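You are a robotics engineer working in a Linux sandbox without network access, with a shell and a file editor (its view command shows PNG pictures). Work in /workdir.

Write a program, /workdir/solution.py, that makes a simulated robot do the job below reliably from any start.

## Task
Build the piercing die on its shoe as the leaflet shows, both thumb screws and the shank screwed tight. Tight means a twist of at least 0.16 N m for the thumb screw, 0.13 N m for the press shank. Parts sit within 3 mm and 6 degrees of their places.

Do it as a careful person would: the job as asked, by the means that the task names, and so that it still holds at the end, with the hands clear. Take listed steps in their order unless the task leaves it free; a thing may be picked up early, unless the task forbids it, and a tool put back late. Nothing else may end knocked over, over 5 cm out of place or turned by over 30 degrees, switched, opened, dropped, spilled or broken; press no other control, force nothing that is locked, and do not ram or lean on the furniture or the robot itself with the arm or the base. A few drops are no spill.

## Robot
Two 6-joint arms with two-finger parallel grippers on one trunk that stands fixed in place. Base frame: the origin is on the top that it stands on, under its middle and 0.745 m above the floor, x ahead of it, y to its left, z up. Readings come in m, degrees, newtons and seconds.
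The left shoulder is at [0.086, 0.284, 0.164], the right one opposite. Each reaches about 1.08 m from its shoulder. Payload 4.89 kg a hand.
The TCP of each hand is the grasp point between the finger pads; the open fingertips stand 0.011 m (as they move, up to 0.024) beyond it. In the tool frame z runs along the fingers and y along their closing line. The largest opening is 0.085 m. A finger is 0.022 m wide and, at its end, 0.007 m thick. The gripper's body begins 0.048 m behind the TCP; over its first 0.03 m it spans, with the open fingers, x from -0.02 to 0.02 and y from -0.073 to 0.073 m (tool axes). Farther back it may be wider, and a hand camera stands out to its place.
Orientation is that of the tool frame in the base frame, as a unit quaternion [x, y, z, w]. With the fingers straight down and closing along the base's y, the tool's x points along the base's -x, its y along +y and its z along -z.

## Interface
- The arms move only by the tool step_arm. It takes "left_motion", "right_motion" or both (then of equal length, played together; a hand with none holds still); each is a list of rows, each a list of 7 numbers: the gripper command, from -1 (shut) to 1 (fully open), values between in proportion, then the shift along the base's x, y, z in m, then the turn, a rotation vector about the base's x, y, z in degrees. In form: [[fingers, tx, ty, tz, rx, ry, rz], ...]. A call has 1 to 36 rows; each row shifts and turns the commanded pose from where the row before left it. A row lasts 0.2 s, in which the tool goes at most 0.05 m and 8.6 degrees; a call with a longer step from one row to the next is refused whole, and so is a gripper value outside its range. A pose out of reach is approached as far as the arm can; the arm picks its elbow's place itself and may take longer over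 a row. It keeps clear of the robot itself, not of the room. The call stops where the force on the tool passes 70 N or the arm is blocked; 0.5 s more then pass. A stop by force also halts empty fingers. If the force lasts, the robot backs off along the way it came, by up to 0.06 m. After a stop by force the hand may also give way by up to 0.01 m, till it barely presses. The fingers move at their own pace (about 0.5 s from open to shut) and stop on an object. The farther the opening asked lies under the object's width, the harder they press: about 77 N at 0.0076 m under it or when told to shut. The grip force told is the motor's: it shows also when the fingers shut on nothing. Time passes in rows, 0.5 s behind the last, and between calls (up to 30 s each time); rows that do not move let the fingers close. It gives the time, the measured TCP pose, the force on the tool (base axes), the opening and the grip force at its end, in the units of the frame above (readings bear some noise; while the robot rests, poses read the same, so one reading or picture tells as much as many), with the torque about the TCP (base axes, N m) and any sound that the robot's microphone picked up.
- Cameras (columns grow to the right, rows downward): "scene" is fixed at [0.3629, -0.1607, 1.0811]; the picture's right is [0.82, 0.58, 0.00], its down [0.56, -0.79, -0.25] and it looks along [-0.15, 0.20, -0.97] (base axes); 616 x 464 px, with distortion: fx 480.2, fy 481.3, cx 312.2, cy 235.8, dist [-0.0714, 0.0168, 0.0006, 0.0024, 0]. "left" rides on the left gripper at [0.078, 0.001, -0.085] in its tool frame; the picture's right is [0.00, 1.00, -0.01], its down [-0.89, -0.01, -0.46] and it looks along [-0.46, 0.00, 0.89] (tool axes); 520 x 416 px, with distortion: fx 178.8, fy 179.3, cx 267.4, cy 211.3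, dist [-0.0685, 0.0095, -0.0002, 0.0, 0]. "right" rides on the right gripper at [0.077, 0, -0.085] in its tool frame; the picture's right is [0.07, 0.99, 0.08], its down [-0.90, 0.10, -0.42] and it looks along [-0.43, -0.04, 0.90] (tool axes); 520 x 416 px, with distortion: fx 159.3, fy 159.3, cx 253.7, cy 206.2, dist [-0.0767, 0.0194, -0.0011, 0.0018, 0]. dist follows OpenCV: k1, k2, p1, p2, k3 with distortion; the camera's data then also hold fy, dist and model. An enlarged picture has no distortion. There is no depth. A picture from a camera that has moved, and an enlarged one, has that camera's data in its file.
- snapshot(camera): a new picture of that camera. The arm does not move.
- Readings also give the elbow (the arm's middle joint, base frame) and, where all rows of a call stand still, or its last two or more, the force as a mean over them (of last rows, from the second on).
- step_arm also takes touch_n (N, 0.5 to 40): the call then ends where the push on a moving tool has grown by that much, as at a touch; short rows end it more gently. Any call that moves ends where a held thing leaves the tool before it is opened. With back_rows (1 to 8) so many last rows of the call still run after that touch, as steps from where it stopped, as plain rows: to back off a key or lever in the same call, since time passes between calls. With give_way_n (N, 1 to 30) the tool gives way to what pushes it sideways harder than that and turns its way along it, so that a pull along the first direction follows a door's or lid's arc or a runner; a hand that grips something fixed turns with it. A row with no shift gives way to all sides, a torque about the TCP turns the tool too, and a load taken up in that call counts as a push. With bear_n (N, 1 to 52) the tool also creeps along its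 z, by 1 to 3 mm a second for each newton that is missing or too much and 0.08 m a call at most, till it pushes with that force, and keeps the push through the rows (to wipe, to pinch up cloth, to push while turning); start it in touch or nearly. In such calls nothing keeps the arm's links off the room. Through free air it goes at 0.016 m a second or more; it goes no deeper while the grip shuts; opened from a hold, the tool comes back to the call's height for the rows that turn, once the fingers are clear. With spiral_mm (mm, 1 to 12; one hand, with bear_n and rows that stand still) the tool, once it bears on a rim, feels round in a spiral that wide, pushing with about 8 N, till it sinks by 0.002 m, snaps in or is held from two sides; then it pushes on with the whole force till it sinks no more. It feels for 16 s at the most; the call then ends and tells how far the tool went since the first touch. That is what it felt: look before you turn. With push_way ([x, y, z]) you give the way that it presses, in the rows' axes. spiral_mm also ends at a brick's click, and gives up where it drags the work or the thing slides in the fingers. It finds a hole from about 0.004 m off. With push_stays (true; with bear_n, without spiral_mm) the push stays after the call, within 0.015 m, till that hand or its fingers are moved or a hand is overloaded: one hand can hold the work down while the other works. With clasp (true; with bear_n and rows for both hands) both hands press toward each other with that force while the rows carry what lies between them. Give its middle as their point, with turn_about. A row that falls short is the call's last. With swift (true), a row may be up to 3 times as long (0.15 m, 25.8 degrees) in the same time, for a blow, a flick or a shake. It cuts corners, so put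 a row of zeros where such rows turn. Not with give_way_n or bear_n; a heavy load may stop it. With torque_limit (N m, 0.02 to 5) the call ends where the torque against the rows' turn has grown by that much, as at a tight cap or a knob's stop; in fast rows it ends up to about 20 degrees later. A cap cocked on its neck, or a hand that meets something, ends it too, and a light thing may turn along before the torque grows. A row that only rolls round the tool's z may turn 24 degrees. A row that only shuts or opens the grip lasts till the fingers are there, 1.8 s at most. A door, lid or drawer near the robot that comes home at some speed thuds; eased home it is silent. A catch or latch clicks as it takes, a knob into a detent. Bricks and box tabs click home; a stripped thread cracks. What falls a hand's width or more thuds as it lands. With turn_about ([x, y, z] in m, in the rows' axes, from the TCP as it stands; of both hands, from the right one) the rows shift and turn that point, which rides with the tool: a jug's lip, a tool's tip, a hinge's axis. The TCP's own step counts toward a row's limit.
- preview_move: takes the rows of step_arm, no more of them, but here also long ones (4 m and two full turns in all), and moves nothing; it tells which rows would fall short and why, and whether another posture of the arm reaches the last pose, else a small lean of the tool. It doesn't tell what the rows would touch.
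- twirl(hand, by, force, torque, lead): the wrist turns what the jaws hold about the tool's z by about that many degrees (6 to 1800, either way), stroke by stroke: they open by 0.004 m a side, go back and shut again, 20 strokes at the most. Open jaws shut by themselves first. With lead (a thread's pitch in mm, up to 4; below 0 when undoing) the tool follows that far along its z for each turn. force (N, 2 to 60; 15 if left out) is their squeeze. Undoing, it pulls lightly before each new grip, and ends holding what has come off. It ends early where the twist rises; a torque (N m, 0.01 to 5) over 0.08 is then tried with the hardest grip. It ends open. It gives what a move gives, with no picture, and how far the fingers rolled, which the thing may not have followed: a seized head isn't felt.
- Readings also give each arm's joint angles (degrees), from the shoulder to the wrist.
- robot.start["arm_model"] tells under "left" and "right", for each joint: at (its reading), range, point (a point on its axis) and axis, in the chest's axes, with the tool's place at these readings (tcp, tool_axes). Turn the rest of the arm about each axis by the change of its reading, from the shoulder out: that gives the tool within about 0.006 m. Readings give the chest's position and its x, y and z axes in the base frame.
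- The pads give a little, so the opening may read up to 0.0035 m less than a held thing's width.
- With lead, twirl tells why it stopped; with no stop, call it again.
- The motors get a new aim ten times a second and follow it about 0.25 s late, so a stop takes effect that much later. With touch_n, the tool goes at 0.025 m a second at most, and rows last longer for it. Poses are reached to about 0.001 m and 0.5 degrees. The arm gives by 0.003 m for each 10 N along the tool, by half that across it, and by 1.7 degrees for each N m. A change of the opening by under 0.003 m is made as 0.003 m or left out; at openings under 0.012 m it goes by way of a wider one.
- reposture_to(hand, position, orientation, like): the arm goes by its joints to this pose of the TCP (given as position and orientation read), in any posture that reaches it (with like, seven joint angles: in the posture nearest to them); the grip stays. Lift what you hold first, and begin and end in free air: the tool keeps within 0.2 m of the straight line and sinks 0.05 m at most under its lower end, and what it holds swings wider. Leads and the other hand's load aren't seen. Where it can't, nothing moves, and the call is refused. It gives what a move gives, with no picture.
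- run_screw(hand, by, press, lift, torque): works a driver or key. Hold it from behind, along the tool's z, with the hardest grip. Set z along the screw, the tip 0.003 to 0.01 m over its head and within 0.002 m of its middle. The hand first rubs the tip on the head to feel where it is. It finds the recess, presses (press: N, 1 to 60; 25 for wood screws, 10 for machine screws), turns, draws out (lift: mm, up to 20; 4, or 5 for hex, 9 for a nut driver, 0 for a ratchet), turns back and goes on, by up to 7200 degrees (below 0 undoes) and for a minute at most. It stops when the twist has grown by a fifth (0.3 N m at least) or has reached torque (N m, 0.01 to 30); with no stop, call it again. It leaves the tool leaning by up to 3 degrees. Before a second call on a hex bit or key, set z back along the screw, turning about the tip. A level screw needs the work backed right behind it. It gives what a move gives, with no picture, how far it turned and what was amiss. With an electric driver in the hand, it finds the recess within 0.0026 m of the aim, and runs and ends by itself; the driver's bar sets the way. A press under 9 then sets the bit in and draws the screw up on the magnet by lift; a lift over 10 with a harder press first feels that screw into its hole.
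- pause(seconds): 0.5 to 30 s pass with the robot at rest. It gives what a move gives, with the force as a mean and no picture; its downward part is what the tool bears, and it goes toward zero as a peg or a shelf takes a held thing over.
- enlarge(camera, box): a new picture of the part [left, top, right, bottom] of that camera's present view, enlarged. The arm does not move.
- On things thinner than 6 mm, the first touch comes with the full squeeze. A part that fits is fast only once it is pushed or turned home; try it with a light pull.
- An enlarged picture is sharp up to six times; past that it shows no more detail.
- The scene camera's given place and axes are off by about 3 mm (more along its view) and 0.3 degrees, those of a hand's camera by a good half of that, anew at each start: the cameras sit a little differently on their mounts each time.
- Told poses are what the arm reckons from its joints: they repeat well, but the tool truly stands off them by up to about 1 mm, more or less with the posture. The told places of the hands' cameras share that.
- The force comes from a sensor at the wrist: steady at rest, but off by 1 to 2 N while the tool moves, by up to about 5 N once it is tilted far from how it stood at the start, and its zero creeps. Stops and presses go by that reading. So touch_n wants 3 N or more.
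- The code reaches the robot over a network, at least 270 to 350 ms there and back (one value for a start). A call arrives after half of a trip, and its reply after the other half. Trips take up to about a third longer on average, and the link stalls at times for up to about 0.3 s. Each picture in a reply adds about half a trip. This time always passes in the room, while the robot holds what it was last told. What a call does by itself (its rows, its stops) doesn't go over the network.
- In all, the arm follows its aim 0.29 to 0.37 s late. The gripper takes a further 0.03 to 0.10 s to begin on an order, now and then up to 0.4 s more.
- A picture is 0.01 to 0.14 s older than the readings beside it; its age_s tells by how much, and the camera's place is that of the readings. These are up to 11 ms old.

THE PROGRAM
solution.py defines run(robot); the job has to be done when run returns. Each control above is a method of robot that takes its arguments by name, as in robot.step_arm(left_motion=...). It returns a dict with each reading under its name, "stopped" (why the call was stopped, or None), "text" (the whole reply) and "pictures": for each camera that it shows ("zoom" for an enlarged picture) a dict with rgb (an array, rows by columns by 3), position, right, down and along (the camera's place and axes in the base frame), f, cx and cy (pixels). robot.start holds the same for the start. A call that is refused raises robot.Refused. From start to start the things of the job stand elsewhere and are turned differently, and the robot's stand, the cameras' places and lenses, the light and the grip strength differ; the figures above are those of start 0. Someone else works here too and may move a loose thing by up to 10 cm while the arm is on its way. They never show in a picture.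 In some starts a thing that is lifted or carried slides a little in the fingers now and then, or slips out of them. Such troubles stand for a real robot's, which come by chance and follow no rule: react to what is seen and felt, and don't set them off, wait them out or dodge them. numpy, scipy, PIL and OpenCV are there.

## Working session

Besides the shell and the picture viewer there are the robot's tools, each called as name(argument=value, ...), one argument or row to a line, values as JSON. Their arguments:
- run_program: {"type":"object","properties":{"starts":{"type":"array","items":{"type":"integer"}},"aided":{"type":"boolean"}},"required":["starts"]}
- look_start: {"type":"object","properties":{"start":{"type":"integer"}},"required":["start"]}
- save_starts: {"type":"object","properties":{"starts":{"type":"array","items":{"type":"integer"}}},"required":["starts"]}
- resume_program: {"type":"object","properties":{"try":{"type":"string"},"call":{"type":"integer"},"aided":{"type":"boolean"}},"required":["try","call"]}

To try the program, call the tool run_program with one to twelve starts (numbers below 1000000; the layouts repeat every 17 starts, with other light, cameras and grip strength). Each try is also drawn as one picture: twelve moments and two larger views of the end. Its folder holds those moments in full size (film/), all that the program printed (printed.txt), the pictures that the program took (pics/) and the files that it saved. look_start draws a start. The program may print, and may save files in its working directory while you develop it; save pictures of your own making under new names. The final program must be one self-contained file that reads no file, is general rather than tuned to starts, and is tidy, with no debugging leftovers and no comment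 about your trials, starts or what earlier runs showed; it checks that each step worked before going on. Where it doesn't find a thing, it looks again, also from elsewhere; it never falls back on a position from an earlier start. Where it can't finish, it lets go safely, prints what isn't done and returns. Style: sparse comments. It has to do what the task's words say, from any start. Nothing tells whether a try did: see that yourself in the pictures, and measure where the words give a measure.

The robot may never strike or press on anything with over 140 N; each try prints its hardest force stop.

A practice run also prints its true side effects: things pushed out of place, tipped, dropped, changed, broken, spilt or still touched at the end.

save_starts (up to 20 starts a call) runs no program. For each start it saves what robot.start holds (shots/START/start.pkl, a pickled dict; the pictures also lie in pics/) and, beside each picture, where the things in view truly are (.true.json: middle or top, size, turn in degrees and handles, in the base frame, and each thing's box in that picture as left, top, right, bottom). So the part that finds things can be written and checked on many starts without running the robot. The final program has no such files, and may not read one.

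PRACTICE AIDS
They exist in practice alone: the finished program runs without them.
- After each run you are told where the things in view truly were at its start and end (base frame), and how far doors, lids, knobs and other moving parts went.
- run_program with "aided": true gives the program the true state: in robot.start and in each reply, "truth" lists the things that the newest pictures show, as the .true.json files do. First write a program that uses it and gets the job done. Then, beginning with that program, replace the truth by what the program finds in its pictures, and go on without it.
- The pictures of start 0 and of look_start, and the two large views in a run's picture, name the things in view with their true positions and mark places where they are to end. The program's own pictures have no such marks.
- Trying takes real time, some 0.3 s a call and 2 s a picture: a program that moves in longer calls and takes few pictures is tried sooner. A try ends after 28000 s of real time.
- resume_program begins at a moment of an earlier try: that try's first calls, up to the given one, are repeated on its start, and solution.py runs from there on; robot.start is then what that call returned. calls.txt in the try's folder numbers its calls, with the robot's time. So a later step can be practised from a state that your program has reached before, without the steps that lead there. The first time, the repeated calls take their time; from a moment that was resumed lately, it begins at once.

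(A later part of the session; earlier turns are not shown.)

```bash
cd /workdir && wc -l dev/src/*.py
```

```text
   75 dev/src/a_parts.py
  190 dev/src/b_vision.py
  460 dev/src/c_find.py
  236 dev/src/d_arm.py
  158 dev/src/e_move.py
  607 dev/src/f_job.py
 1726 total
```

```bash
cd /workdir && cat dev/src/a_parts.py dev/src/b_vision.py
```

```text
"""Builds the piercing die on its shoe, in the order of the leaflet."""
from collections import Counter
from contextlib import suppress
from dataclasses import dataclass, field, replace
from functools import cache, partial
from itertools import product

import cv2
import numpy as np
from scipy.optimize import least_squares
from scipy.spatial.distance import cdist
from scipy.spatial.transform import Rotation

UP = np.array([0.0, 0.0, 1.0])


class Trouble(Exception):
    """A step did not work."""


class Slipped(Trouble):
    """The held part has left the fingers."""


# ---------------------------------------------------------------- the kit


@dataclass(frozen=True)
class Kind:
    """A part in drawing units (about a millimetre; the true scale is measured on the shoe)."""

    name: str
    colour: str
    width: float
    height: float
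    length: float = 0  # 0 for round parts
    rims: tuple = ()  # circles seen from above: x, y, radius, depth under the top
    grip: float = 0  # how far the fingertips reach under the top
    stem: tuple = ()  # width and length of each thinner piece under the head
    chamfer: float = 1  # at the lower end
    push: float = 15  # N that it may be pressed home with
    twist: float = 0  # N m that count as tight


def pair(x, radius, depth=0):
    return (x, 0, radius, depth), (-x, 0, radius, depth)


PILLAR_X, SCREW_X, PUNCH_X = 68.4, 46.3, 25.1
PIN_SEATS = ((0, 38.2), (43.4, -38.2), (-43.4, -38.2))

SHOE = Kind("shoe", "grey", 107.6, 32, 195.4,
            pair(PILLAR_X, 8.6, depth=0.7) + pair(PUNCH_X, 11.8, depth=0.5) + tuple((*p, 4.6, 0.7) for p in PIN_SEATS))
CLAMP = Kind("clamp", "black", 38, 14, 28)
FOOT = Kind("arm foot", "black", 210, 11, 210)
RACK = Kind("rack", "wood", 100, 19.5, 180)
PIN = Kind("gauge pin", "black", 13, 30, rims=((0, 0, 5.5, 0), (0, 0, 6.5, 1)), grip=14, stem=((7.8, 12),), chamfer=2, push=50)
BUTTON = Kind("die button", "brass", 22, 24, rims=((0, 0, 10.1, 0), (0, 0, 4.75, 0)), grip=12, push=52)
PILLAR = Kind("guide pillar", "steel", 16, 108, rims=((0, 0, 6, 0), (0, 0, 8, 2)), grip=28, chamfer=2, push=50)
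RING = Kind("spacer ring", "black", 25, 18, rims=((0, 0, 12.1, 0), (0, 0, 9.3, 0)), grip=11, chamfer=0.6)
STRIPPER = Kind("stripper plate", "green", 43.7, 8, 171.5, pair(PILLAR_X, 9.1) + pair(PUNCH_X, 5.2), grip=12)
SPRING = Kind("die spring", "red", 32, 38, rims=((0, 0, 15.6, 0), (0, 0, 9.2, 0)), grip=24, chamfer=0.5)
PUNCH_PLATE = Kind("punch plate", "steel", 43.5, 10, 171.5, pair(PILLAR_X, 9.6) + pair(SCREW_X, 4.3) + pair(PUNCH_X, 5.8), grip=14)
PUNCH = Kind("piercing punch", "steel", 14, 62, rims=((0, 0, 6, 0), (0, 0, 7, 1)), grip=13, stem=((7.8, 52),), chamfer=0.3)
TOP_PLATE = Kind("top plate", "blue", 43.6, 14, 115.3, pair(SCREW_X, 4) + ((0, 0, 7.2, 0),), grip=12.3)
SCREW = Kind("thumb screw", "black", 23.6, 39.5, rims=((0, 0, 11.2, 0),), grip=12, stem=((10, 10), (6, 19.5)), chamfer=0.5, twist=0.16)
SHANK = Kind("press shank", "steel", 25, 50, rims=((0, 0, 11, 0), (0, 0, 12.5, 1.5)), grip=18, stem=((12, 8),), chamfer=1.5, twist=0.13)

KIT = {PIN: 3, BUTTON: 2, PILLAR: 2, RING: 2, STRIPPER: 1, SPRING: 2, PUNCH_PLATE: 1, PUNCH: 2, TOP_PLATE: 1, SCREW: 2,
       SHANK: 1}
RACKED = {PILLAR: 114, PIN: 36, PUNCH: 68, SCREW: 45.5, SHANK: 64}  # their tops' heights in the racks
RACK_LOADS = (PILLAR, PIN), (PUNCH, SCREW, SHANK)
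ON_STAND = STRIPPER, PUNCH_PLATE


# ---------------------------------------------------------------- pictures


def turn(degrees):
    return Rotation.from_euler("z", degrees, degrees=True).as_matrix()


def pitched(degrees):
    c, s = np.cos(np.radians(degrees)), np.sin(np.radians(degrees))
    return np.array([[c, 0, s], [0, 1, 0], [-s, 0, c]])


def wrap(angle, period=360.0):
    return (angle + period / 2) % period - period / 2


def unit(v):
    return v / (np.linalg.norm(v, axis=-1, keepdims=True) + 1e-12)


class View:
    """An enlarged picture. `fix` corrects the told camera pose: shift and turn in camera axes."""

    def __init__(self, picture, fix, hulls=()):
        self.rgb = cv2.GaussianBlur(picture["rgb"].astype(np.float32), (0, 0), 0.8)
        self.log = np.log(self.rgb + 25)
        self.told_place = np.array(picture["position"], float)
        self.told_axes = np.array([picture[k] for k in ("right", "down", "along")], float)
        self.f = picture["f"]
        self.centre = np.array([picture["cx"], picture["cy"]])
        self.correct(fix)
        self.fields = cache(lambda blur: edge_fields(cv2.GaussianBlur(vivid(self.log), (0, 0), blur), 0.04 / blur))
        self.free = np.zeros(self.rgb.shape[:2], np.float32)
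        self.free[2:-2, 2:-2] = 1
        for hull in hulls:
            self.hide(hull)

    def correct(self, fix):
        self.place = self.told_place + fix[:3] @ self.told_axes
        self.axes = Rotation.from_rotvec(fix[3:]).as_matrix() @ self.told_axes

    def hide(self, points):
        corners = np.clip(self.project(points), -20000, 20000).astype(np.int32)
        cv2.fillConvexPoly(self.free, cv2.convexHull(corners), 0)

    def project(self, points):
        local = (points - self.place) @ self.axes.T
        return local[..., :2] / np.maximum(local[..., 2:], 0.005) * self.f + self.centre

    def laid_flat(self, image, corner, step, shape):
        lens = np.array([[self.f, 0, self.centre[0]], [0, self.f, self.centre[1]], [0, 0, 1]])
        grid = np.column_stack([(0, step, 0), (step, 0, 0), corner - self.place])
        return cv2.warpPerspective(image, lens @ self.axes @ grid, shape[::-1], flags=cv2.INTER_LINEAR | cv2.WARP_INVERSE_MAP)

    def pixel(self, point):
        return float((point - self.place) @ self.axes[2]) / self.f

    def sees(self, points):
        return sample(self.free, self.project(np.atleast_2d(points))[None])[0] > 0.99


def sample(image, pixels):
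    return cv2.remap(image, np.clip(pixels, -9, 9999).astype(np.float32), None, cv2.INTER_LINEAR)


# Edges are arrays of rows [point, tangent].
def circle(x, y, radius, z=0.0, count=48):
    a = np.arange(count) * 2 * np.pi / count
    c, s, o = np.cos(a), np.sin(a), np.zeros(count)
    return np.column_stack([x + radius * c, y + radius * s, z + o, -s, c, o])


def line(a, b, count):
    a, b = np.array(a, float), np.array(b, float)
    t = (np.arange(count)[:, None] + 0.5) / count
    return np.hstack([a + t * (b - a), np.tile(unit(b - a), (count, 1))])


def placed(edges, origin, axes, scale=1.0):
    return np.hstack([origin + scale * edges[:, :3] @ axes.T, edges[:, 3:] @ axes.T])


def vivid(log):
    return log + 2 * (log - log.mean(2, keepdims=True))


def edge_fields(log, floor):
    """The direction of the edges, as cosine and sine of twice the gradient's angle; faint ones count less."""
    gx, gy = (cv2.Sobel(log, cv2.CV_32F, i, 1 - i) / 8 for i in (0, 1))
    xx, yy, xy = (np.einsum("ijk,ijk->ij", a, b) / 3 for a, b in ((gx, gx), (gy, gy), (gx, gy)))
    return np.dstack([xx - yy, 2 * xy]) / (xx + yy + floor**2)[..., None]


def edge_scores(view, models, blur):
    """How well the picture bears out each of many edge models."""
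    pixels = view.project(models[..., :3])
    u, v = np.moveaxis(unit(view.project(models[..., :3] + 1e-4 * models[..., 3:]) - pixels), -1, 0)
    found, free = sample(view.fields(blur), pixels), sample(view.free, pixels)
    return (free * (found[..., 0] * (u * u - v * v) - found[..., 1] * 2 * u * v)).sum(1) / np.maximum(free.sum(1), 0.6 * u.shape[1])


class Plane:
    """The pictures laid onto a level plane: mean colour and mean edge direction per cell."""

    def __init__(self, views, z, low, high, step):
        self.low, self.step, self.z = np.array(low, float), step, z
        x, y = (np.arange(low[i], high[i], step) for i in (0, 1))
        self.xy = np.stack(np.meshgrid(x, y, indexing="ij"), -1)
        total = np.zeros((len(x), len(y), 5), np.float32)
        weights = np.zeros((len(x), len(y)), np.float32)
        for view in views:
            free = cv2.erode(view.laid_flat(view.free, (x[0], y[0], z), step, weights.shape), np.ones((5, 5))) > 0.99
            if not free.any():
                continue
            column, row, columns, rows = cv2.boundingRect(free.astype(np.uint8))
            part = np.s_[row:row + rows, column:column + columns]
            blurred = cv2.GaussianBlur(view.log, (0, 0), max(0.4 * step * view.f / (view.place[2] - z), 0.3))
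            log = view.laid_flat(blurred, (x[row], y[column], z), step, (rows, columns))
            aside = (x[part[0], None] - view.place[0]) ** 2 + (y[part[1]] - view.place[1]) ** 2
            weight = free[part] / (1 + aside / (view.place[2] - z) ** 2).astype(np.float32) ** 4
            total[part] += weight[..., None] * np.dstack([log, edge_fields(vivid(log), 0.03)])
            weights[part] += weight
        total /= weights[..., None] + 1e-6
        self.seen = weights > 0
        self.log = total[..., :3]
        self.fields = [np.ascontiguousarray(total[..., i]) for i in (3, 4)]

    def gather(self, field, points, values):
        """At each cell, the mean of `values` times the field at these offsets."""
        cells = points[:, :2] / self.step
        half = int(np.abs(cells).max()) + 2
        kernel = np.zeros((2 * half + 1, 2 * half + 1), np.float32)
        whole = np.floor(cells).astype(int)
        for corner in ((0, 0), (0, 1), (1, 0), (1, 1)):
            share = np.prod(1 - np.abs(cells - whole - corner), axis=1)
            np.add.at(kernel, tuple((whole + corner + half).T), share * values)
        return cv2.filter2D(field, -1, kernel / len(points), borderType=cv2.BORDER_CONSTANT)

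    def match(self, edges):
        tx, ty = edges[:, 3], edges[:, 4]
        return self.gather(self.fields[0], edges, ty * ty - tx * tx) + self.gather(self.fields[1], edges, -2 * tx * ty)


def find_edges(view, edges, band):
    """For each model point, the strongest picture edge across it within `band` metres."""
    pixels = view.project(edges[:, :3])
    along = unit(view.project(edges[:, :3] + 1e-4 * edges[:, 3:]) - pixels)
    normal = along[:, ::-1] * [1, -1]
    reach = max(band / view.pixel(edges[:, :3].mean(0)), 1.5)
    offsets = np.arange(-np.ceil(reach) - 1, np.ceil(reach) + 1.1, 0.5)
    across = pixels[:, None] + offsets[:, None] * normal[:, None]
    profile = sum(sample(view.rgb, across + k * along[:, None]) for k in (-1.5, 0, 1.5)) / 3
    profile /= profile.mean(1, keepdims=True) + 25
    slope = np.sqrt(((profile[:, 2:] - profile[:, :-2]) ** 2).mean(2))
    before, here, after = slope[:, :-2], slope[:, 1:-1], slope[:, 2:]
    offsets = offsets[2:-2]
    peaks = here * ((here >= before) & (here >= after))
    best = np.arange(len(edges)), (np.sqrt(peaks) * np.exp(-0.7 * (offsets / reach) ** 2)).argmax(1)
    bend = np.minimum(before[best] - 2 * here[best] + after[best], -1e-9)
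    shift = offsets[best[1]] + np.clip(0.25 * (before[best] - after[best]) / bend, -0.5, 0.5)
    free = sample(view.free, across).min(1) > 0.99
    weight = free * peaks[best] ** 2 / (peaks[best] ** 2 + 0.025**2)
    return pixels + shift[:, None] * normal, normal, weight, free


def fit(views, model, start, spread, bands=(0.0015, 0.0008, 0.0005)):
    """Fits `model(parameters, view) -> edges` to the pictures; `spread` is how far each may stray.

    Returns the parameters and the share of the visible edges that the pictures bear out."""
    start, spread = np.array(start, float), np.array(spread, float)
    change = np.zeros(len(start))
    for band in bands:
        found = [find_edges(view, model(start + change * spread, view), band) for view in views]
        weight, free = (np.concatenate([f[i] for f in found]) for i in (2, 3))

        def misses(c):
            return np.concatenate([((view.project(model(start + c * spread, view)[:, :3]) - f[0]) * f[1]).sum(1)
                                   for view, f in zip(views, found)])

        miss = misses(change)
        slopes = np.column_stack([(misses(change + 0.01 * e) - miss) / 0.01 for e in np.eye(len(start))])
        step = np.zeros(len(start))
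        for soft in (4, 2, 1, 0.7, 0.7, 0.7):
            w = 0.25 * weight / (1 + ((miss + slopes @ step) / soft) ** 2)
            step = -np.linalg.solve(slopes.T * w @ slopes + np.eye(len(start)), slopes.T @ (w * miss) + change)
        change += step
    support = weight * np.exp(-0.5 * (miss + slopes @ step) ** 2)
    return start + change * spread, float(support.sum() / max(free.sum(), 0.3 * len(free)))
```

```bash
cd /workdir && cat dev/src/c_find.py
```

```text
# ---------------------------------------------------------------- finding things


@dataclass(eq=False)
class Thing:
    """A part: the middle of its top face and its axes (x along a plate, z out of the top)."""

    kind: Kind
    top: np.ndarray
    axes: np.ndarray = field(default_factory=lambda: np.eye(3))
    trust: float = 1.0
    fallen: bool = False

    @property
    def yaw(self):
        return np.degrees(np.arctan2(-self.axes[0, 1], self.axes[1, 1]))

    @property
    def tilt(self):
        return float(np.degrees(np.arccos(np.clip(self.axes[2, 2], -1, 1))))

    @property
    def lying(self):
        return 45 < self.tilt < 135

    def at(self, points):
        return self.top + np.asarray(points) @ self.axes.T

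    def local(self, points):
        return (points - self.top) @ self.axes


def squared(thing):
    """The same thing; a round one is turned about its own axis till its y axis is level."""
    x, y, _ = thing.axes[:, 2]
    return thing if thing.kind.length else replace(thing, axes=turn(np.degrees(np.arctan2(y, x + 1e-6))) @ pitched(thing.tilt))


def corners(kind, z=0.0):
    return np.array([[-1, -1, 1], [1, -1, 1], [1, 1, 1], [-1, 1, 1]]) * [kind.length / 2, kind.width / 2, z]


def outline(kind, z=0.0):
    if not kind.length:
        return circle(0, 0, kind.width / 2, z, 24)
    c = corners(kind, z)
    return np.vstack([line(c[i - 1], c[i], int(np.linalg.norm(c[i] - c[i - 1]) / 2.5)) for i in range(4)])


def top_edges(kind):
    rims = [circle(x, y, radius, -depth) for x, y, radius, depth in kind.rims]
    return np.vstack(rims + [outline(kind)] * bool(kind.length))


def sections(kind):
    """A round part as cylinders: radius, upper depth, lower depth."""
    depths = kind.height - np.cumsum([0] + [length for _, length in kind.stem[::-1]])[::-1]
    radii = [kind.width / 2] + [width / 2 for width, _ in kind.stem]
    return list(zip(radii, [0, *depths], depths))


@cache
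def surface(kind):
    """Points on a part's sides and top, too close together for a finger to pass between."""
    def spaced(low, high, step):
        return np.linspace(low, high, int((high - low) / step) + 2)

    if not kind.length:
        return np.vstack([circle(0, 0, radius, -depth, 24)[:, :3] for radius, upper, lower in sections(kind)
                          for depth in spaced(upper, lower, 12)])
    x, y = kind.length / 2, kind.width / 2
    top = [(a, b, 0) for a in spaced(-x, x, 8) for b in spaced(-y, y, 8)]
    return np.vstack([top] + [outline(kind, -depth)[:, :3] for depth in spaced(0, kind.height, 12)])


def bore(kind):
    return kind.rims[1][2] if kind in (BUTTON, RING, SPRING) else 0


@cache
def profile(kind):
    """The depths and radii of a round part's corners."""
    points = [(depth, radius) for radius, upper, lower in sections(kind) for depth in (upper + 0.01, lower)]
    (_, head), (_, foot), face = points[0], points[-1], kind.rims[0][2]
    return np.array([(0, face), (head - face, head), *points[1:-1], (kind.height - kind.chamfer, foot),
                     (kind.height, foot - 0.6 * kind.chamfer)])


def visible_edges(kind, eye):
    """A part's outline and the end that faces `eye`, a place in its own frame."""
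    if kind.length:
        return top_edges(kind)
    edges = [circle(0, 0, radius, -depth, int(2 * radius) + 24) for depth, radius in profile(kind)]
    bearing, distance = np.arctan2(eye[1], eye[0]), np.hypot(*eye[:2])
    for (radius, upper, lower), side in product(sections(kind), (-1, 1)):
        a = bearing + side * np.arccos(min(radius / (distance + 1e-9), 1))
        x, y = radius * np.cos(a), radius * np.sin(a)
        edges.append(line((x, y, -upper - 1), (x, y, 1 - lower), int(4 * np.sqrt((lower - upper) * distance / np.linalg.norm(eye))) + 1))
    edges = np.vstack(edges)
    sight = unit(eye - edges[:, :3])
    across = np.cross(sight, edges[:, 3:])
    rays = edges[:, :3] + np.linspace(-1, 1, 31)[:, None, None] * kind.height * sight + [[0.35 * unit(across)], [-0.35 * unit(across)]]
    solid = np.hypot(rays[..., 0], rays[..., 1]) < np.interp(-rays[..., 2], *profile(kind).T, 0, 0)
    edges = [edges[~solid.any(1).all(0) & (np.linalg.norm(across, axis=1) > 0.15 + 0.45 * (edges[:, 5] == 0))]]
    if abs(eye[2]) > 0.6 * distance:
        rims = profile(kind)[[0] if eye[2] > 0 else [-1, 2] if kind.stem else [-1]]
        edges += [circle(0, 0, r, -depth, int(2 * r) + 24) for depth, r in (*rims, (rims[0, 0], bore(kind))) if r]
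    return np.vstack(edges)


def face_points(kind, tilt=0):
    """Points that show a part's colour from above."""
    if kind.length:
        x, y = 0.45 * kind.length, 0.4 * kind.width
        return np.vstack([line((-x, side * y, 0), (x, side * y, 0), 20) for side in (-1, 1)])
    radius, _, head = sections(kind)[0]
    if 45 < tilt < 135:
        return np.vstack([line((0, y * radius, -2), (0, y * radius, 2 - head), 8) for y in (-0.4, 0, 0.4)])
    return circle(0, 0, (radius + bore(kind)) / 2, -head * (tilt > 90), 16)


def lying_tilt(kind):
    """The tilt of a round part that lies on its side."""
    return {PUNCH: 87, SCREW: 73}.get(kind, 90)


def ramp(value, zero, one):
    return np.clip((value - zero) / (one - zero), 0, 1)


def likeness(colour, log):
    """How well white-balanced log colours fit a named colour, from 0 to 1."""
    warm, yellow, light = log[..., 0] - log[..., 1], log[..., 1] - log[..., 2], log.mean(-1)
    neutral = ramp(np.hypot(warm - 0.02, yellow - 0.02), 0.17, 0.09)
    return {
        "red": lambda: ramp(warm, 0.33, 0.48),
        "green": lambda: ramp(warm, -0.08, -0.18) * ramp(yellow, -0.1, 0.02),
        "blue": lambda: ramp(warm + yellow, -0.15, -0.33) * ramp(yellow, 0.0, -0.1),
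        "brass": lambda: np.maximum(ramp(yellow, 0.1, 0.3), ramp(light, 0.5, 0.7)) * ramp(warm, 0.5, 0.35),
        "wood": lambda: ramp(warm + yellow, 0.15, 0.3) * ramp(light, -0.25, -0.05),
        "black": lambda: neutral * ramp(light, 0.45, 0.2),
        "steel": lambda: np.maximum(neutral, ramp(light, 0.6, 0.75)) * ramp(light, -0.6, -0.35),
        "grey": lambda: neutral,
    }[colour]().astype(np.float32)


class Bench:
    """What is known of the bench: the shoe, the racks, the parts that lie about and those built in."""

    SLOTS = np.array([(x, y, 0) for x in (-60, 0, 60) for y in (-25, 0, 25)])
    STAND = 0.02

    def __init__(self):
        self.mm = 0.00096
        self.white = np.zeros(3)
        self.shoe = None
        self.racks, self.loose, self.built = [], [], []
        self.missed = []  # parts as they were thought to lie when a pick failed

    @property
    def level(self):
        return self.shoe.top[2] - SHOE.height * self.mm

    def things(self):
        if self.shoe is None:
            return []
        clamps = [Thing(CLAMP, self.shoe.at(np.array([x, 0, CLAMP.height - SHOE.height]) * self.mm), self.shoe.axes) for x in (-112, 112)]
        feet = [Thing(FOOT, np.r_[base, self.rest_height(FOOT)]) for base in BASES.values()]
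        return [self.shoe] + clamps + feet + self.racks + self.loose + self.built

    def floor(self, xy):
        return max([self.level] + [t.top[2] for t in self.things() if t.kind.length and self.covers(t, xy)])

    def needed(self, kind):
        return KIT[kind] - sum(t.kind is kind for t in self.built)

    def stock(self, kind):
        return sorted((t for t in self.loose if t.kind is kind), key=lambda t: -t.trust)[:self.needed(kind)]

    def missing(self):
        return [kind for kind in KIT if len(self.stock(kind)) < self.needed(kind)]

    def rest_height(self, kind):
        return self.level + RACKED.get(kind, kind.height) * self.mm + self.STAND * (kind in ON_STAND)

    def edges(self, thing):
        return placed(top_edges(thing.kind), thing.top, thing.axes, self.mm)

    def skin(self, thing):
        return thing.at(surface(thing.kind) * self.mm)

    def middle(self, thing):
        return thing.at(-UP * thing.kind.height * self.mm / 2)

    def turned(self, thing, spin):
        middle = self.middle(thing)
        return replace(thing, top=middle + spin @ (thing.top - middle), axes=spin @ thing.axes)

    def flipped(self, thing):
        return squared(self.turned(thing, thing.axes @ np.diag([1, -1, -1]) @ thing.axes.T))

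    def apart(self, a, b):
        return np.linalg.norm(self.middle(a) - self.middle(b))

    def misses(self, thing):
        return sum(t.kind is thing.kind and self.apart(t, thing) < 0.008 for t in self.missed)

    def covers(self, thing, xy, margin=0.0):
        d = np.abs((xy - thing.top[:2]) @ thing.axes[:2, :2])
        half = np.array([thing.kind.length or thing.kind.width, thing.kind.width]) * self.mm / 2
        return (d < half + margin).all(-1)

    def search(self, views, kind, z, low, high, yaws=None, scales=(1.0,), count=1, allowed=None, tinted=True, step=None, tilt=0):
        """The best matches of a kind with its top at height z, as (score, thing, scale)."""
        if kind.length and yaws is None:
            rough = self.search(views, kind, z, low, high, np.arange(0, 180, 4.0), scales, count + 4, allowed, tinted, 0.0032)
            fine = [self.search(views, kind, z, t.top[:2] - 0.005, t.top[:2] + 0.005, t.yaw + np.arange(-3, 3.1, 1.5))[0]
                    for score, t, _ in rough if score > 0.2]
            return sorted(fine, key=lambda match: -match[0])[:count]
        step = step or (0.0016 if kind.length else 0.0008)
        pad = max(0.6 * kind.length, 0.6 * kind.width, kind.height * bool(tilt)) * self.mm + 0.004
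        plane = Plane(views, z, np.array(low) - pad, np.array(high) + pad, step)
        tint = likeness(kind.colour, plane.log - self.white) if tinted else plane.seen.astype(np.float32)
        seen = plane.seen.astype(np.float32)
        options = [(yaw, scale) for yaw in ([0.0] if yaws is None else yaws) for scale in scales]
        model = visible_edges(kind, 1e5 * pitched(tilt)[2]) if tilt else top_edges(kind), face_points(kind, tilt)
        best, choice = np.zeros(seen.shape), np.zeros(seen.shape, int)
        for i, (yaw, scale) in enumerate(options):
            edges, face = (placed(e, 0, turn(yaw) @ pitched(tilt), self.mm * scale) for e in model)
            visible = np.maximum(plane.gather(seen, face, 1), 0.6)
            score = plane.match(edges) / visible * ramp(plane.gather(tint * seen, face, 1) / visible, 0.2, 0.75)
            choice[score > best] = i
            best = np.maximum(best, score)
        if bore(kind) and not tilt:
            light = np.ascontiguousarray(plane.log.mean(2))
            inside = plane.gather(light, circle(0, 0, bore(kind) * 0.5 * self.mm), 1)
            best *= ramp(plane.gather(light, face, 1) - inside, 0.02, 0.15)
        best *= ((plane.xy >= low) & (plane.xy <= high)).all(2)
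        if allowed:
            best *= allowed(plane.xy)
        found = []
        for _ in range(count):
            cell = np.unravel_index(best.argmax(), best.shape)
            yaw, scale = options[choice[cell]]
            top = np.r_[plane.xy[cell], z - (tilt == 180) * sections(kind)[0][2] * self.mm]
            found.append((best[cell], Thing(kind, top, turn(yaw) @ pitched(tilt)), scale))
            best[self.covers(found[-1][1], plane.xy, kind.width * self.mm * 0.2)] = 0
        return found

    def refine(self, views, thing, rise=0.0002, bands=(0.0015, 0.0008, 0.0005)):
        """Fits a level part; its height may stray by about `rise`."""
        def moved(p):
            return Thing(thing.kind, p[:3], turn(p[3]))

        spread = [0.003, 0.003, rise, 2.0 if thing.kind.length else 0.001]
        p, support = fit(views, lambda p, _: self.edges(moved(p)), [*thing.top, thing.yaw], spread, bands)
        return moved(p), support

    def find_near(self, views, thing, reach, rise=0.0002):
        """The thing as the pictures show it within `reach` of where it should be, or None."""
        yaws = thing.yaw + np.arange(-6, 6.1, 1.5) if thing.kind.length else None
        score, found, _ = self.search(views, thing.kind, thing.top[2], thing.top[:2] - reach, thing.top[:2] + reach, yaws)[0]
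        if score < 0.35:
            return None
        found, support = self.refine(views, found, rise)
        return found if support > 0.3 else None

    def find_built(self, view, plate):
        """A built-in plate, by the edges that no other part hides and by the shank's top; None if it isn't seen."""
        edges, above = self.edges(plate), [t for t in self.built if t.top[2] > plate.top[2] + 0.003]
        for thing in above:
            sight = view.place - edges[:, :3]
            passing = edges[:, :3] + np.linspace(0, thing.top[2] - plate.top[2], 5)[:, None, None] * sight / sight[:, 2:]
            edges = edges[~self.covers(thing, passing[..., :2]).any(0)]
        shanks = [self.edges(Thing(SHANK, np.r_[plate.top[:2], t.top[2]])) for t in above if t.kind is SHANK]
        model = np.vstack([edges] + shanks) - np.r_[plate.top, 0, 0, 0]

        def moved(p, _=None):
            return placed(model, plate.top + (p[0], p[1], 0), turn(p[2]))

        steps = np.arange(-4.8, 4.9, 0.8)
        options = np.array([(x / 1000, y / 1000, yaw) for x in steps for y in steps for yaw in steps])
        best = options[edge_scores(view, np.array([moved(p) for p in options]), 1.5).argmax()]
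        p, support = fit([view], moved, best, [0.001, 0.001, 1], (0.001, 0.0005))
        return Thing(plate.kind, plate.top + (p[0], p[1], 0), turn(p[2]) @ plate.axes) if support > 0.3 else None

    def find_held(self, view, tool, held, doubt):
        """A held part in the tool frame; it counts as slid where that fits the picture better by over `doubt`."""
        model = placed(visible_edges(held.kind, held.local(tool.local(view.place)) / self.mm), 0, held.axes, self.mm)

        def slid(p, _=None):
            return placed(model, tool.at(held.top + p[:3]), tool.axes @ pitched(p[3]))

        tilts = np.linspace(-16, 16, 2 * int(max(held.kind.length / 2, held.kind.height) / 8) + 1)
        options = np.array([(x, 0, z, t) for x in np.arange(-7, 7.1) / 1000 for z in np.arange(-4, 14.1) / 1000 for t in tilts])
        scores = edge_scores(view, np.array([slid(p) for p in options]), max(0.0004 / view.pixel(tool.at(held.top)), 1))
        size = np.linalg.norm(options / [0.002, 1, 0.003, 4], axis=1)
        best = (scores - 0.02 * size).argmax()
        if scores[best] < scores[size < 0.65].max() + doubt:
            return held
        p = fit([view], slid, options[best], [0.0005, 0.0003, 0.001, 1], (0.001, 0.0005, 0.0003))[0]
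        return Thing(held.kind, held.top + p[:3] * [1, 0, 1], pitched(p[3]) @ held.axes)

    def trace(self, views, guess, spread=(0.004, 0.004, 0.005, 7, 7, 7)):
        """Fits a part that may lie anyhow; `spread` is how far it may stray and turn. Its trust tells how well it fits."""
        kind, random = guess.kind, np.random.default_rng(0)
        centre = np.r_[0, 0, -kind.height / 2, 0, 0, 0]
        spread = np.array(spread) * np.r_[1, 1, 1, 50 / np.maximum([50, kind.length, kind.length], max(kind.height, 50))]

        def models(changes, view):
            axes = Rotation.from_rotvec(changes[:, 3:], degrees=True).as_matrix() @ guess.axes
            edges = ((shown[view] - centre).reshape(-1, 3) @ axes.transpose(0, 2, 1)).reshape(len(axes), -1, 6)
            edges[..., :3] = edges[..., :3] * self.mm + self.middle(guess) + changes[:, None, :3]
            return edges

        def scores(changes, blur):
            return np.sort([edge_scores(v, models(changes, v), max(round(blur / v.pixel(guess.top)), 1)) for v in views], axis=0)

        for share in (1, 1, 0.6, 0.4, 0.25, 0.15, 0.08):
            shown = {view: visible_edges(kind, guess.local(view.place) / self.mm) for view in views}
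            changes = random.normal(size=(150, 6)) * spread * share * np.linspace(0, 1, 150)[:, None] ** 0.5
            changes[:, 3:] = changes[:, 3:] @ turn(guess.yaw).T
            quality = np.average(scores(changes, 0.0012 * share), 0, np.r_[0.5, np.ones(len(views) - 1)])
            best = changes[quality.argmax()]
            axes = Rotation.from_rotvec(best[3:], degrees=True).as_matrix() @ guess.axes
            guess = Thing(kind, self.middle(guess) + best[:3] - axes @ centre[:3] * self.mm, axes, quality.max(), fallen=True)
        guess = squared(guess)
        face = guess.at(face_points(kind, guess.tilt)[:, :3] * self.mm)
        tints = [likeness(kind.colour, sample(v.log, v.project(face)[None]) - self.white).mean() for v in views]
        guess.trust *= ramp(np.median(tints), 0.15, 0.6)
        return guess

    def blank_known(self, views):
        """Hides the known round parts and holes, which could be taken for a fallen part."""
        for view, thing in product(views, self.things()):
            if not thing.kind.length or thing.kind is CLAMP:
                view.hide(thing.at(surface(thing.kind) * self.mm * [1.1, 1.1, 1]))
            for x, y, radius, depth in thing.kind.rims:
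                view.hide(thing.at(circle(x, y, radius + 2, -depth)[:, :3] * self.mm))

    def is_possible(self, thing):
        """Whether a part could be there, where nothing else is."""
        if thing.kind in RACKED and thing.tilt < 12 and abs(thing.top[2] - self.rest_height(thing.kind)) < 0.004:
            points = thing.top[None]
        else:
            points = thing.at(-UP * thing.kind.height * self.mm * np.array([[0.1], [0.5], [0.9]]))
        for other in self.things():
            depth = other.top[2] - points[:, 2]
            if (self.covers(other, points[:, :2], -0.004) & (depth > 0.003) & (depth < other.kind.height * self.mm)).any():
                return False
        return self.skin(thing)[:, 2].min() > self.level - 0.004

    def find_fallen(self, views, kind, xy, reach):
        """Where an unknown part may be about xy, likeliest first: upright, head down or lying, on whatever is there."""
        def look(z, supports, tilt=0, **options):
            def over(places):
                return np.any([self.covers(t, places, 0.03 + kind.length * self.mm) for t in supports], axis=0) | (not supports)

            matches = self.search(views, kind, z, xy - reach, xy + reach, count=6, allowed=over, tilt=tilt, **options)
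            return [thing for score, thing, _ in matches if score > 0.15 and self.is_possible(thing)][:3]

        plates = [t for t in self.loose if t.kind.length]
        levels = [(self.level, []), (self.rest_height(RACK), self.racks + plates), (self.shoe.top[2], [self.shoe] + plates)]
        levels += [(t.top[2], [t]) for t in self.built if t.kind.length][-2:]
        guesses = look(self.rest_height(kind), self.racks) if kind in RACKED else []
        for z, supports in levels:
            guesses += look(z + kind.height * self.mm, supports)
            if kind.stem:
                guesses += look(z + sections(kind)[0][2] * self.mm, supports, 180)
            if not kind.length:
                yaws = np.arange(0, 360 if kind.stem else 180, min(500 / kind.height, 12))
                guesses += look(z + kind.width * self.mm / 2, supports, lying_tilt(kind), yaws=yaws, step=kind.width * self.mm / 14)
        found = [self.trace(views, guess, (0.002, 0.002, 0.001, 1.5, 1.5, 7)) for guess in guesses]
        return sorted((t for t in found if t.trust > 0.25 and self.is_possible(t)), key=lambda t: -t.trust)

    def pin_down(self, views, guess):
        """A fallen part as close pictures show it near the guess, or None."""
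        kind = guess.kind
        guesses = self.find_fallen(views, kind, self.middle(guess)[:2], kind.height * self.mm / 2 + 0.015)[:4] + [guess]
        found = [self.trace(views, self.trace(views, self.turned(thing, turn(angle))))
                 for thing in guesses for angle in ((0, 90, 180, 270) if thing.lying else (0,))]
        best = max((t for t in found if t.trust > 0.4 and self.is_possible(t)), key=lambda t: t.trust, default=None)
        if best and not kind.length and np.sin(np.radians(best.tilt)) * kind.height < 3:
            best.axes = pitched(180 * (best.tilt > 90))
        return self.flipped(best) if best and best.tilt > 135 and not kind.stem else best

    def find_again(self, view, thing):
        """A loose part as the hand sees it from just above, or None."""
        if not thing.fallen:
            return self.find_near([view], thing, 0.006, 0.001 if thing.kind in ON_STAND else 0.0001)
        found = self.trace([view], thing, (0.002, 0.002, 0, 0, 0, 3))
        return found if found.trust > 0.3 else None

    def open_bench(self, xy):
        local = (xy - self.shoe.top[:2]) @ self.shoe.axes[:2, :2]
        free = (local[..., 1] > -0.25) & (np.linalg.norm(xy, axis=-1) > 0.058)
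        for base in BASES.values():
            free &= np.linalg.norm(xy - base, axis=-1) > 0.085
        for thing in [self.shoe] + self.racks:
            free &= ~self.covers(thing, xy)
        return free

    def merged(self, views, low, high, old, matches):
        """What the matches show, and of the old things those that the pictures cannot show."""
        things = [t for t in old if not self.in_view(views, t, low, high)]
        for score, match, _ in matches:
            known = any(t.kind is match.kind and np.linalg.norm(match.top - t.top) < 0.004 for t in old)
            if score > (0.35 if known or match.kind in RACKED else 0.48) and self.misses(match) < 2:
                thing = self.refine(views, match, 0.001 if match.kind.length else 0.0002, (0.002, 0.001))[0]
                shown = np.any([v.sees(self.edges(thing)[:, :3]) for v in views], axis=0).mean()
                thing.trust = (score + 0.15 * known) * shown
                things.append(thing)
        kept = []
        for thing in sorted(things, key=lambda t: (not t.kind.length, -t.trust)):
            if not any(self.covers(k, thing.top[:2], 0.011 if k.kind in RACKED else 0.003) for k in kept):
                kept.append(thing)
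        return kept

    def rack_load(self, views, low, high, rack, kinds):
        slots, matches = rack.at(self.SLOTS * self.mm)[:, :2], []
        for kind in kinds:
            def in_slot(xy):
                return np.linalg.norm(xy[..., None, :] - slots, axis=-1).min(-1) < 0.003 + 0.1 * kind.height * self.mm

            matches += self.search(views, kind, self.rest_height(kind), rack.top[:2] - 0.08, rack.top[:2] + 0.08,
                                   count=self.needed(kind), allowed=in_slot)
        return self.merged(views, low, high, [t for t in self.loose if t.kind in kinds and self.covers(rack, t.top[:2])], matches)

    def update(self, views, low, high):
        """Brings the racks and the loose parts up to date, as far as the pictures show this area."""
        old, self.racks = self.racks, []
        matches = self.search(views, RACK, self.rest_height(RACK), low, high, count=2, allowed=self.open_bench)
        self.racks = self.merged(views, low, high, old, matches)[:2]
        matches = [match for kind in KIT if kind not in RACKED and self.needed(kind) for match in
                   self.search(views, kind, self.rest_height(kind), low, high, count=self.needed(kind) + 1, allowed=self.open_bench)]
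        old = [t for t in self.loose if not any(self.covers(rack, t.top[:2]) for rack in self.racks)]
        loose = self.merged(views, low, high, old, matches)
        loose = [t for t in loose if t.kind.length or not any(p.kind.length and self.covers(p, t.top[:2]) for p in loose)]
        for rack in self.racks:
            loads = [self.rack_load(views, low, high, rack, kinds) for kinds in RACK_LOADS]
            loose += max(loads, key=lambda load: sum(t.trust for t in load))
        self.loose = loose

    def notice(self, view, xy, reach):
        """Adds parts that have newly turned up within `reach` of xy; returns whether there are any."""
        def vacant(places):
            return self.open_bench(places) & ~np.any([self.covers(t, places, 0.008) for t in self.things()], axis=0)

        matches = [self.search([view], kind, self.rest_height(kind), xy - reach, xy + reach, allowed=vacant)[0]
                   for kind in (BUTTON, RING, SPRING) if self.needed(kind)]
        new = [thing for score, thing, _ in matches if score > 0.6]
        self.loose += new
        return bool(new)

    def in_view(self, views, thing, low, high):
        inside = (thing.top[:2] > low).all() and (thing.top[:2] < high).all()
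        rim = thing.at(outline(thing.kind)[:, :3] * self.mm * 1.15)
        return inside and any(v.sees(rim).all() and unit(v.place - thing.top)[2] > 0.8 for v in views)
```

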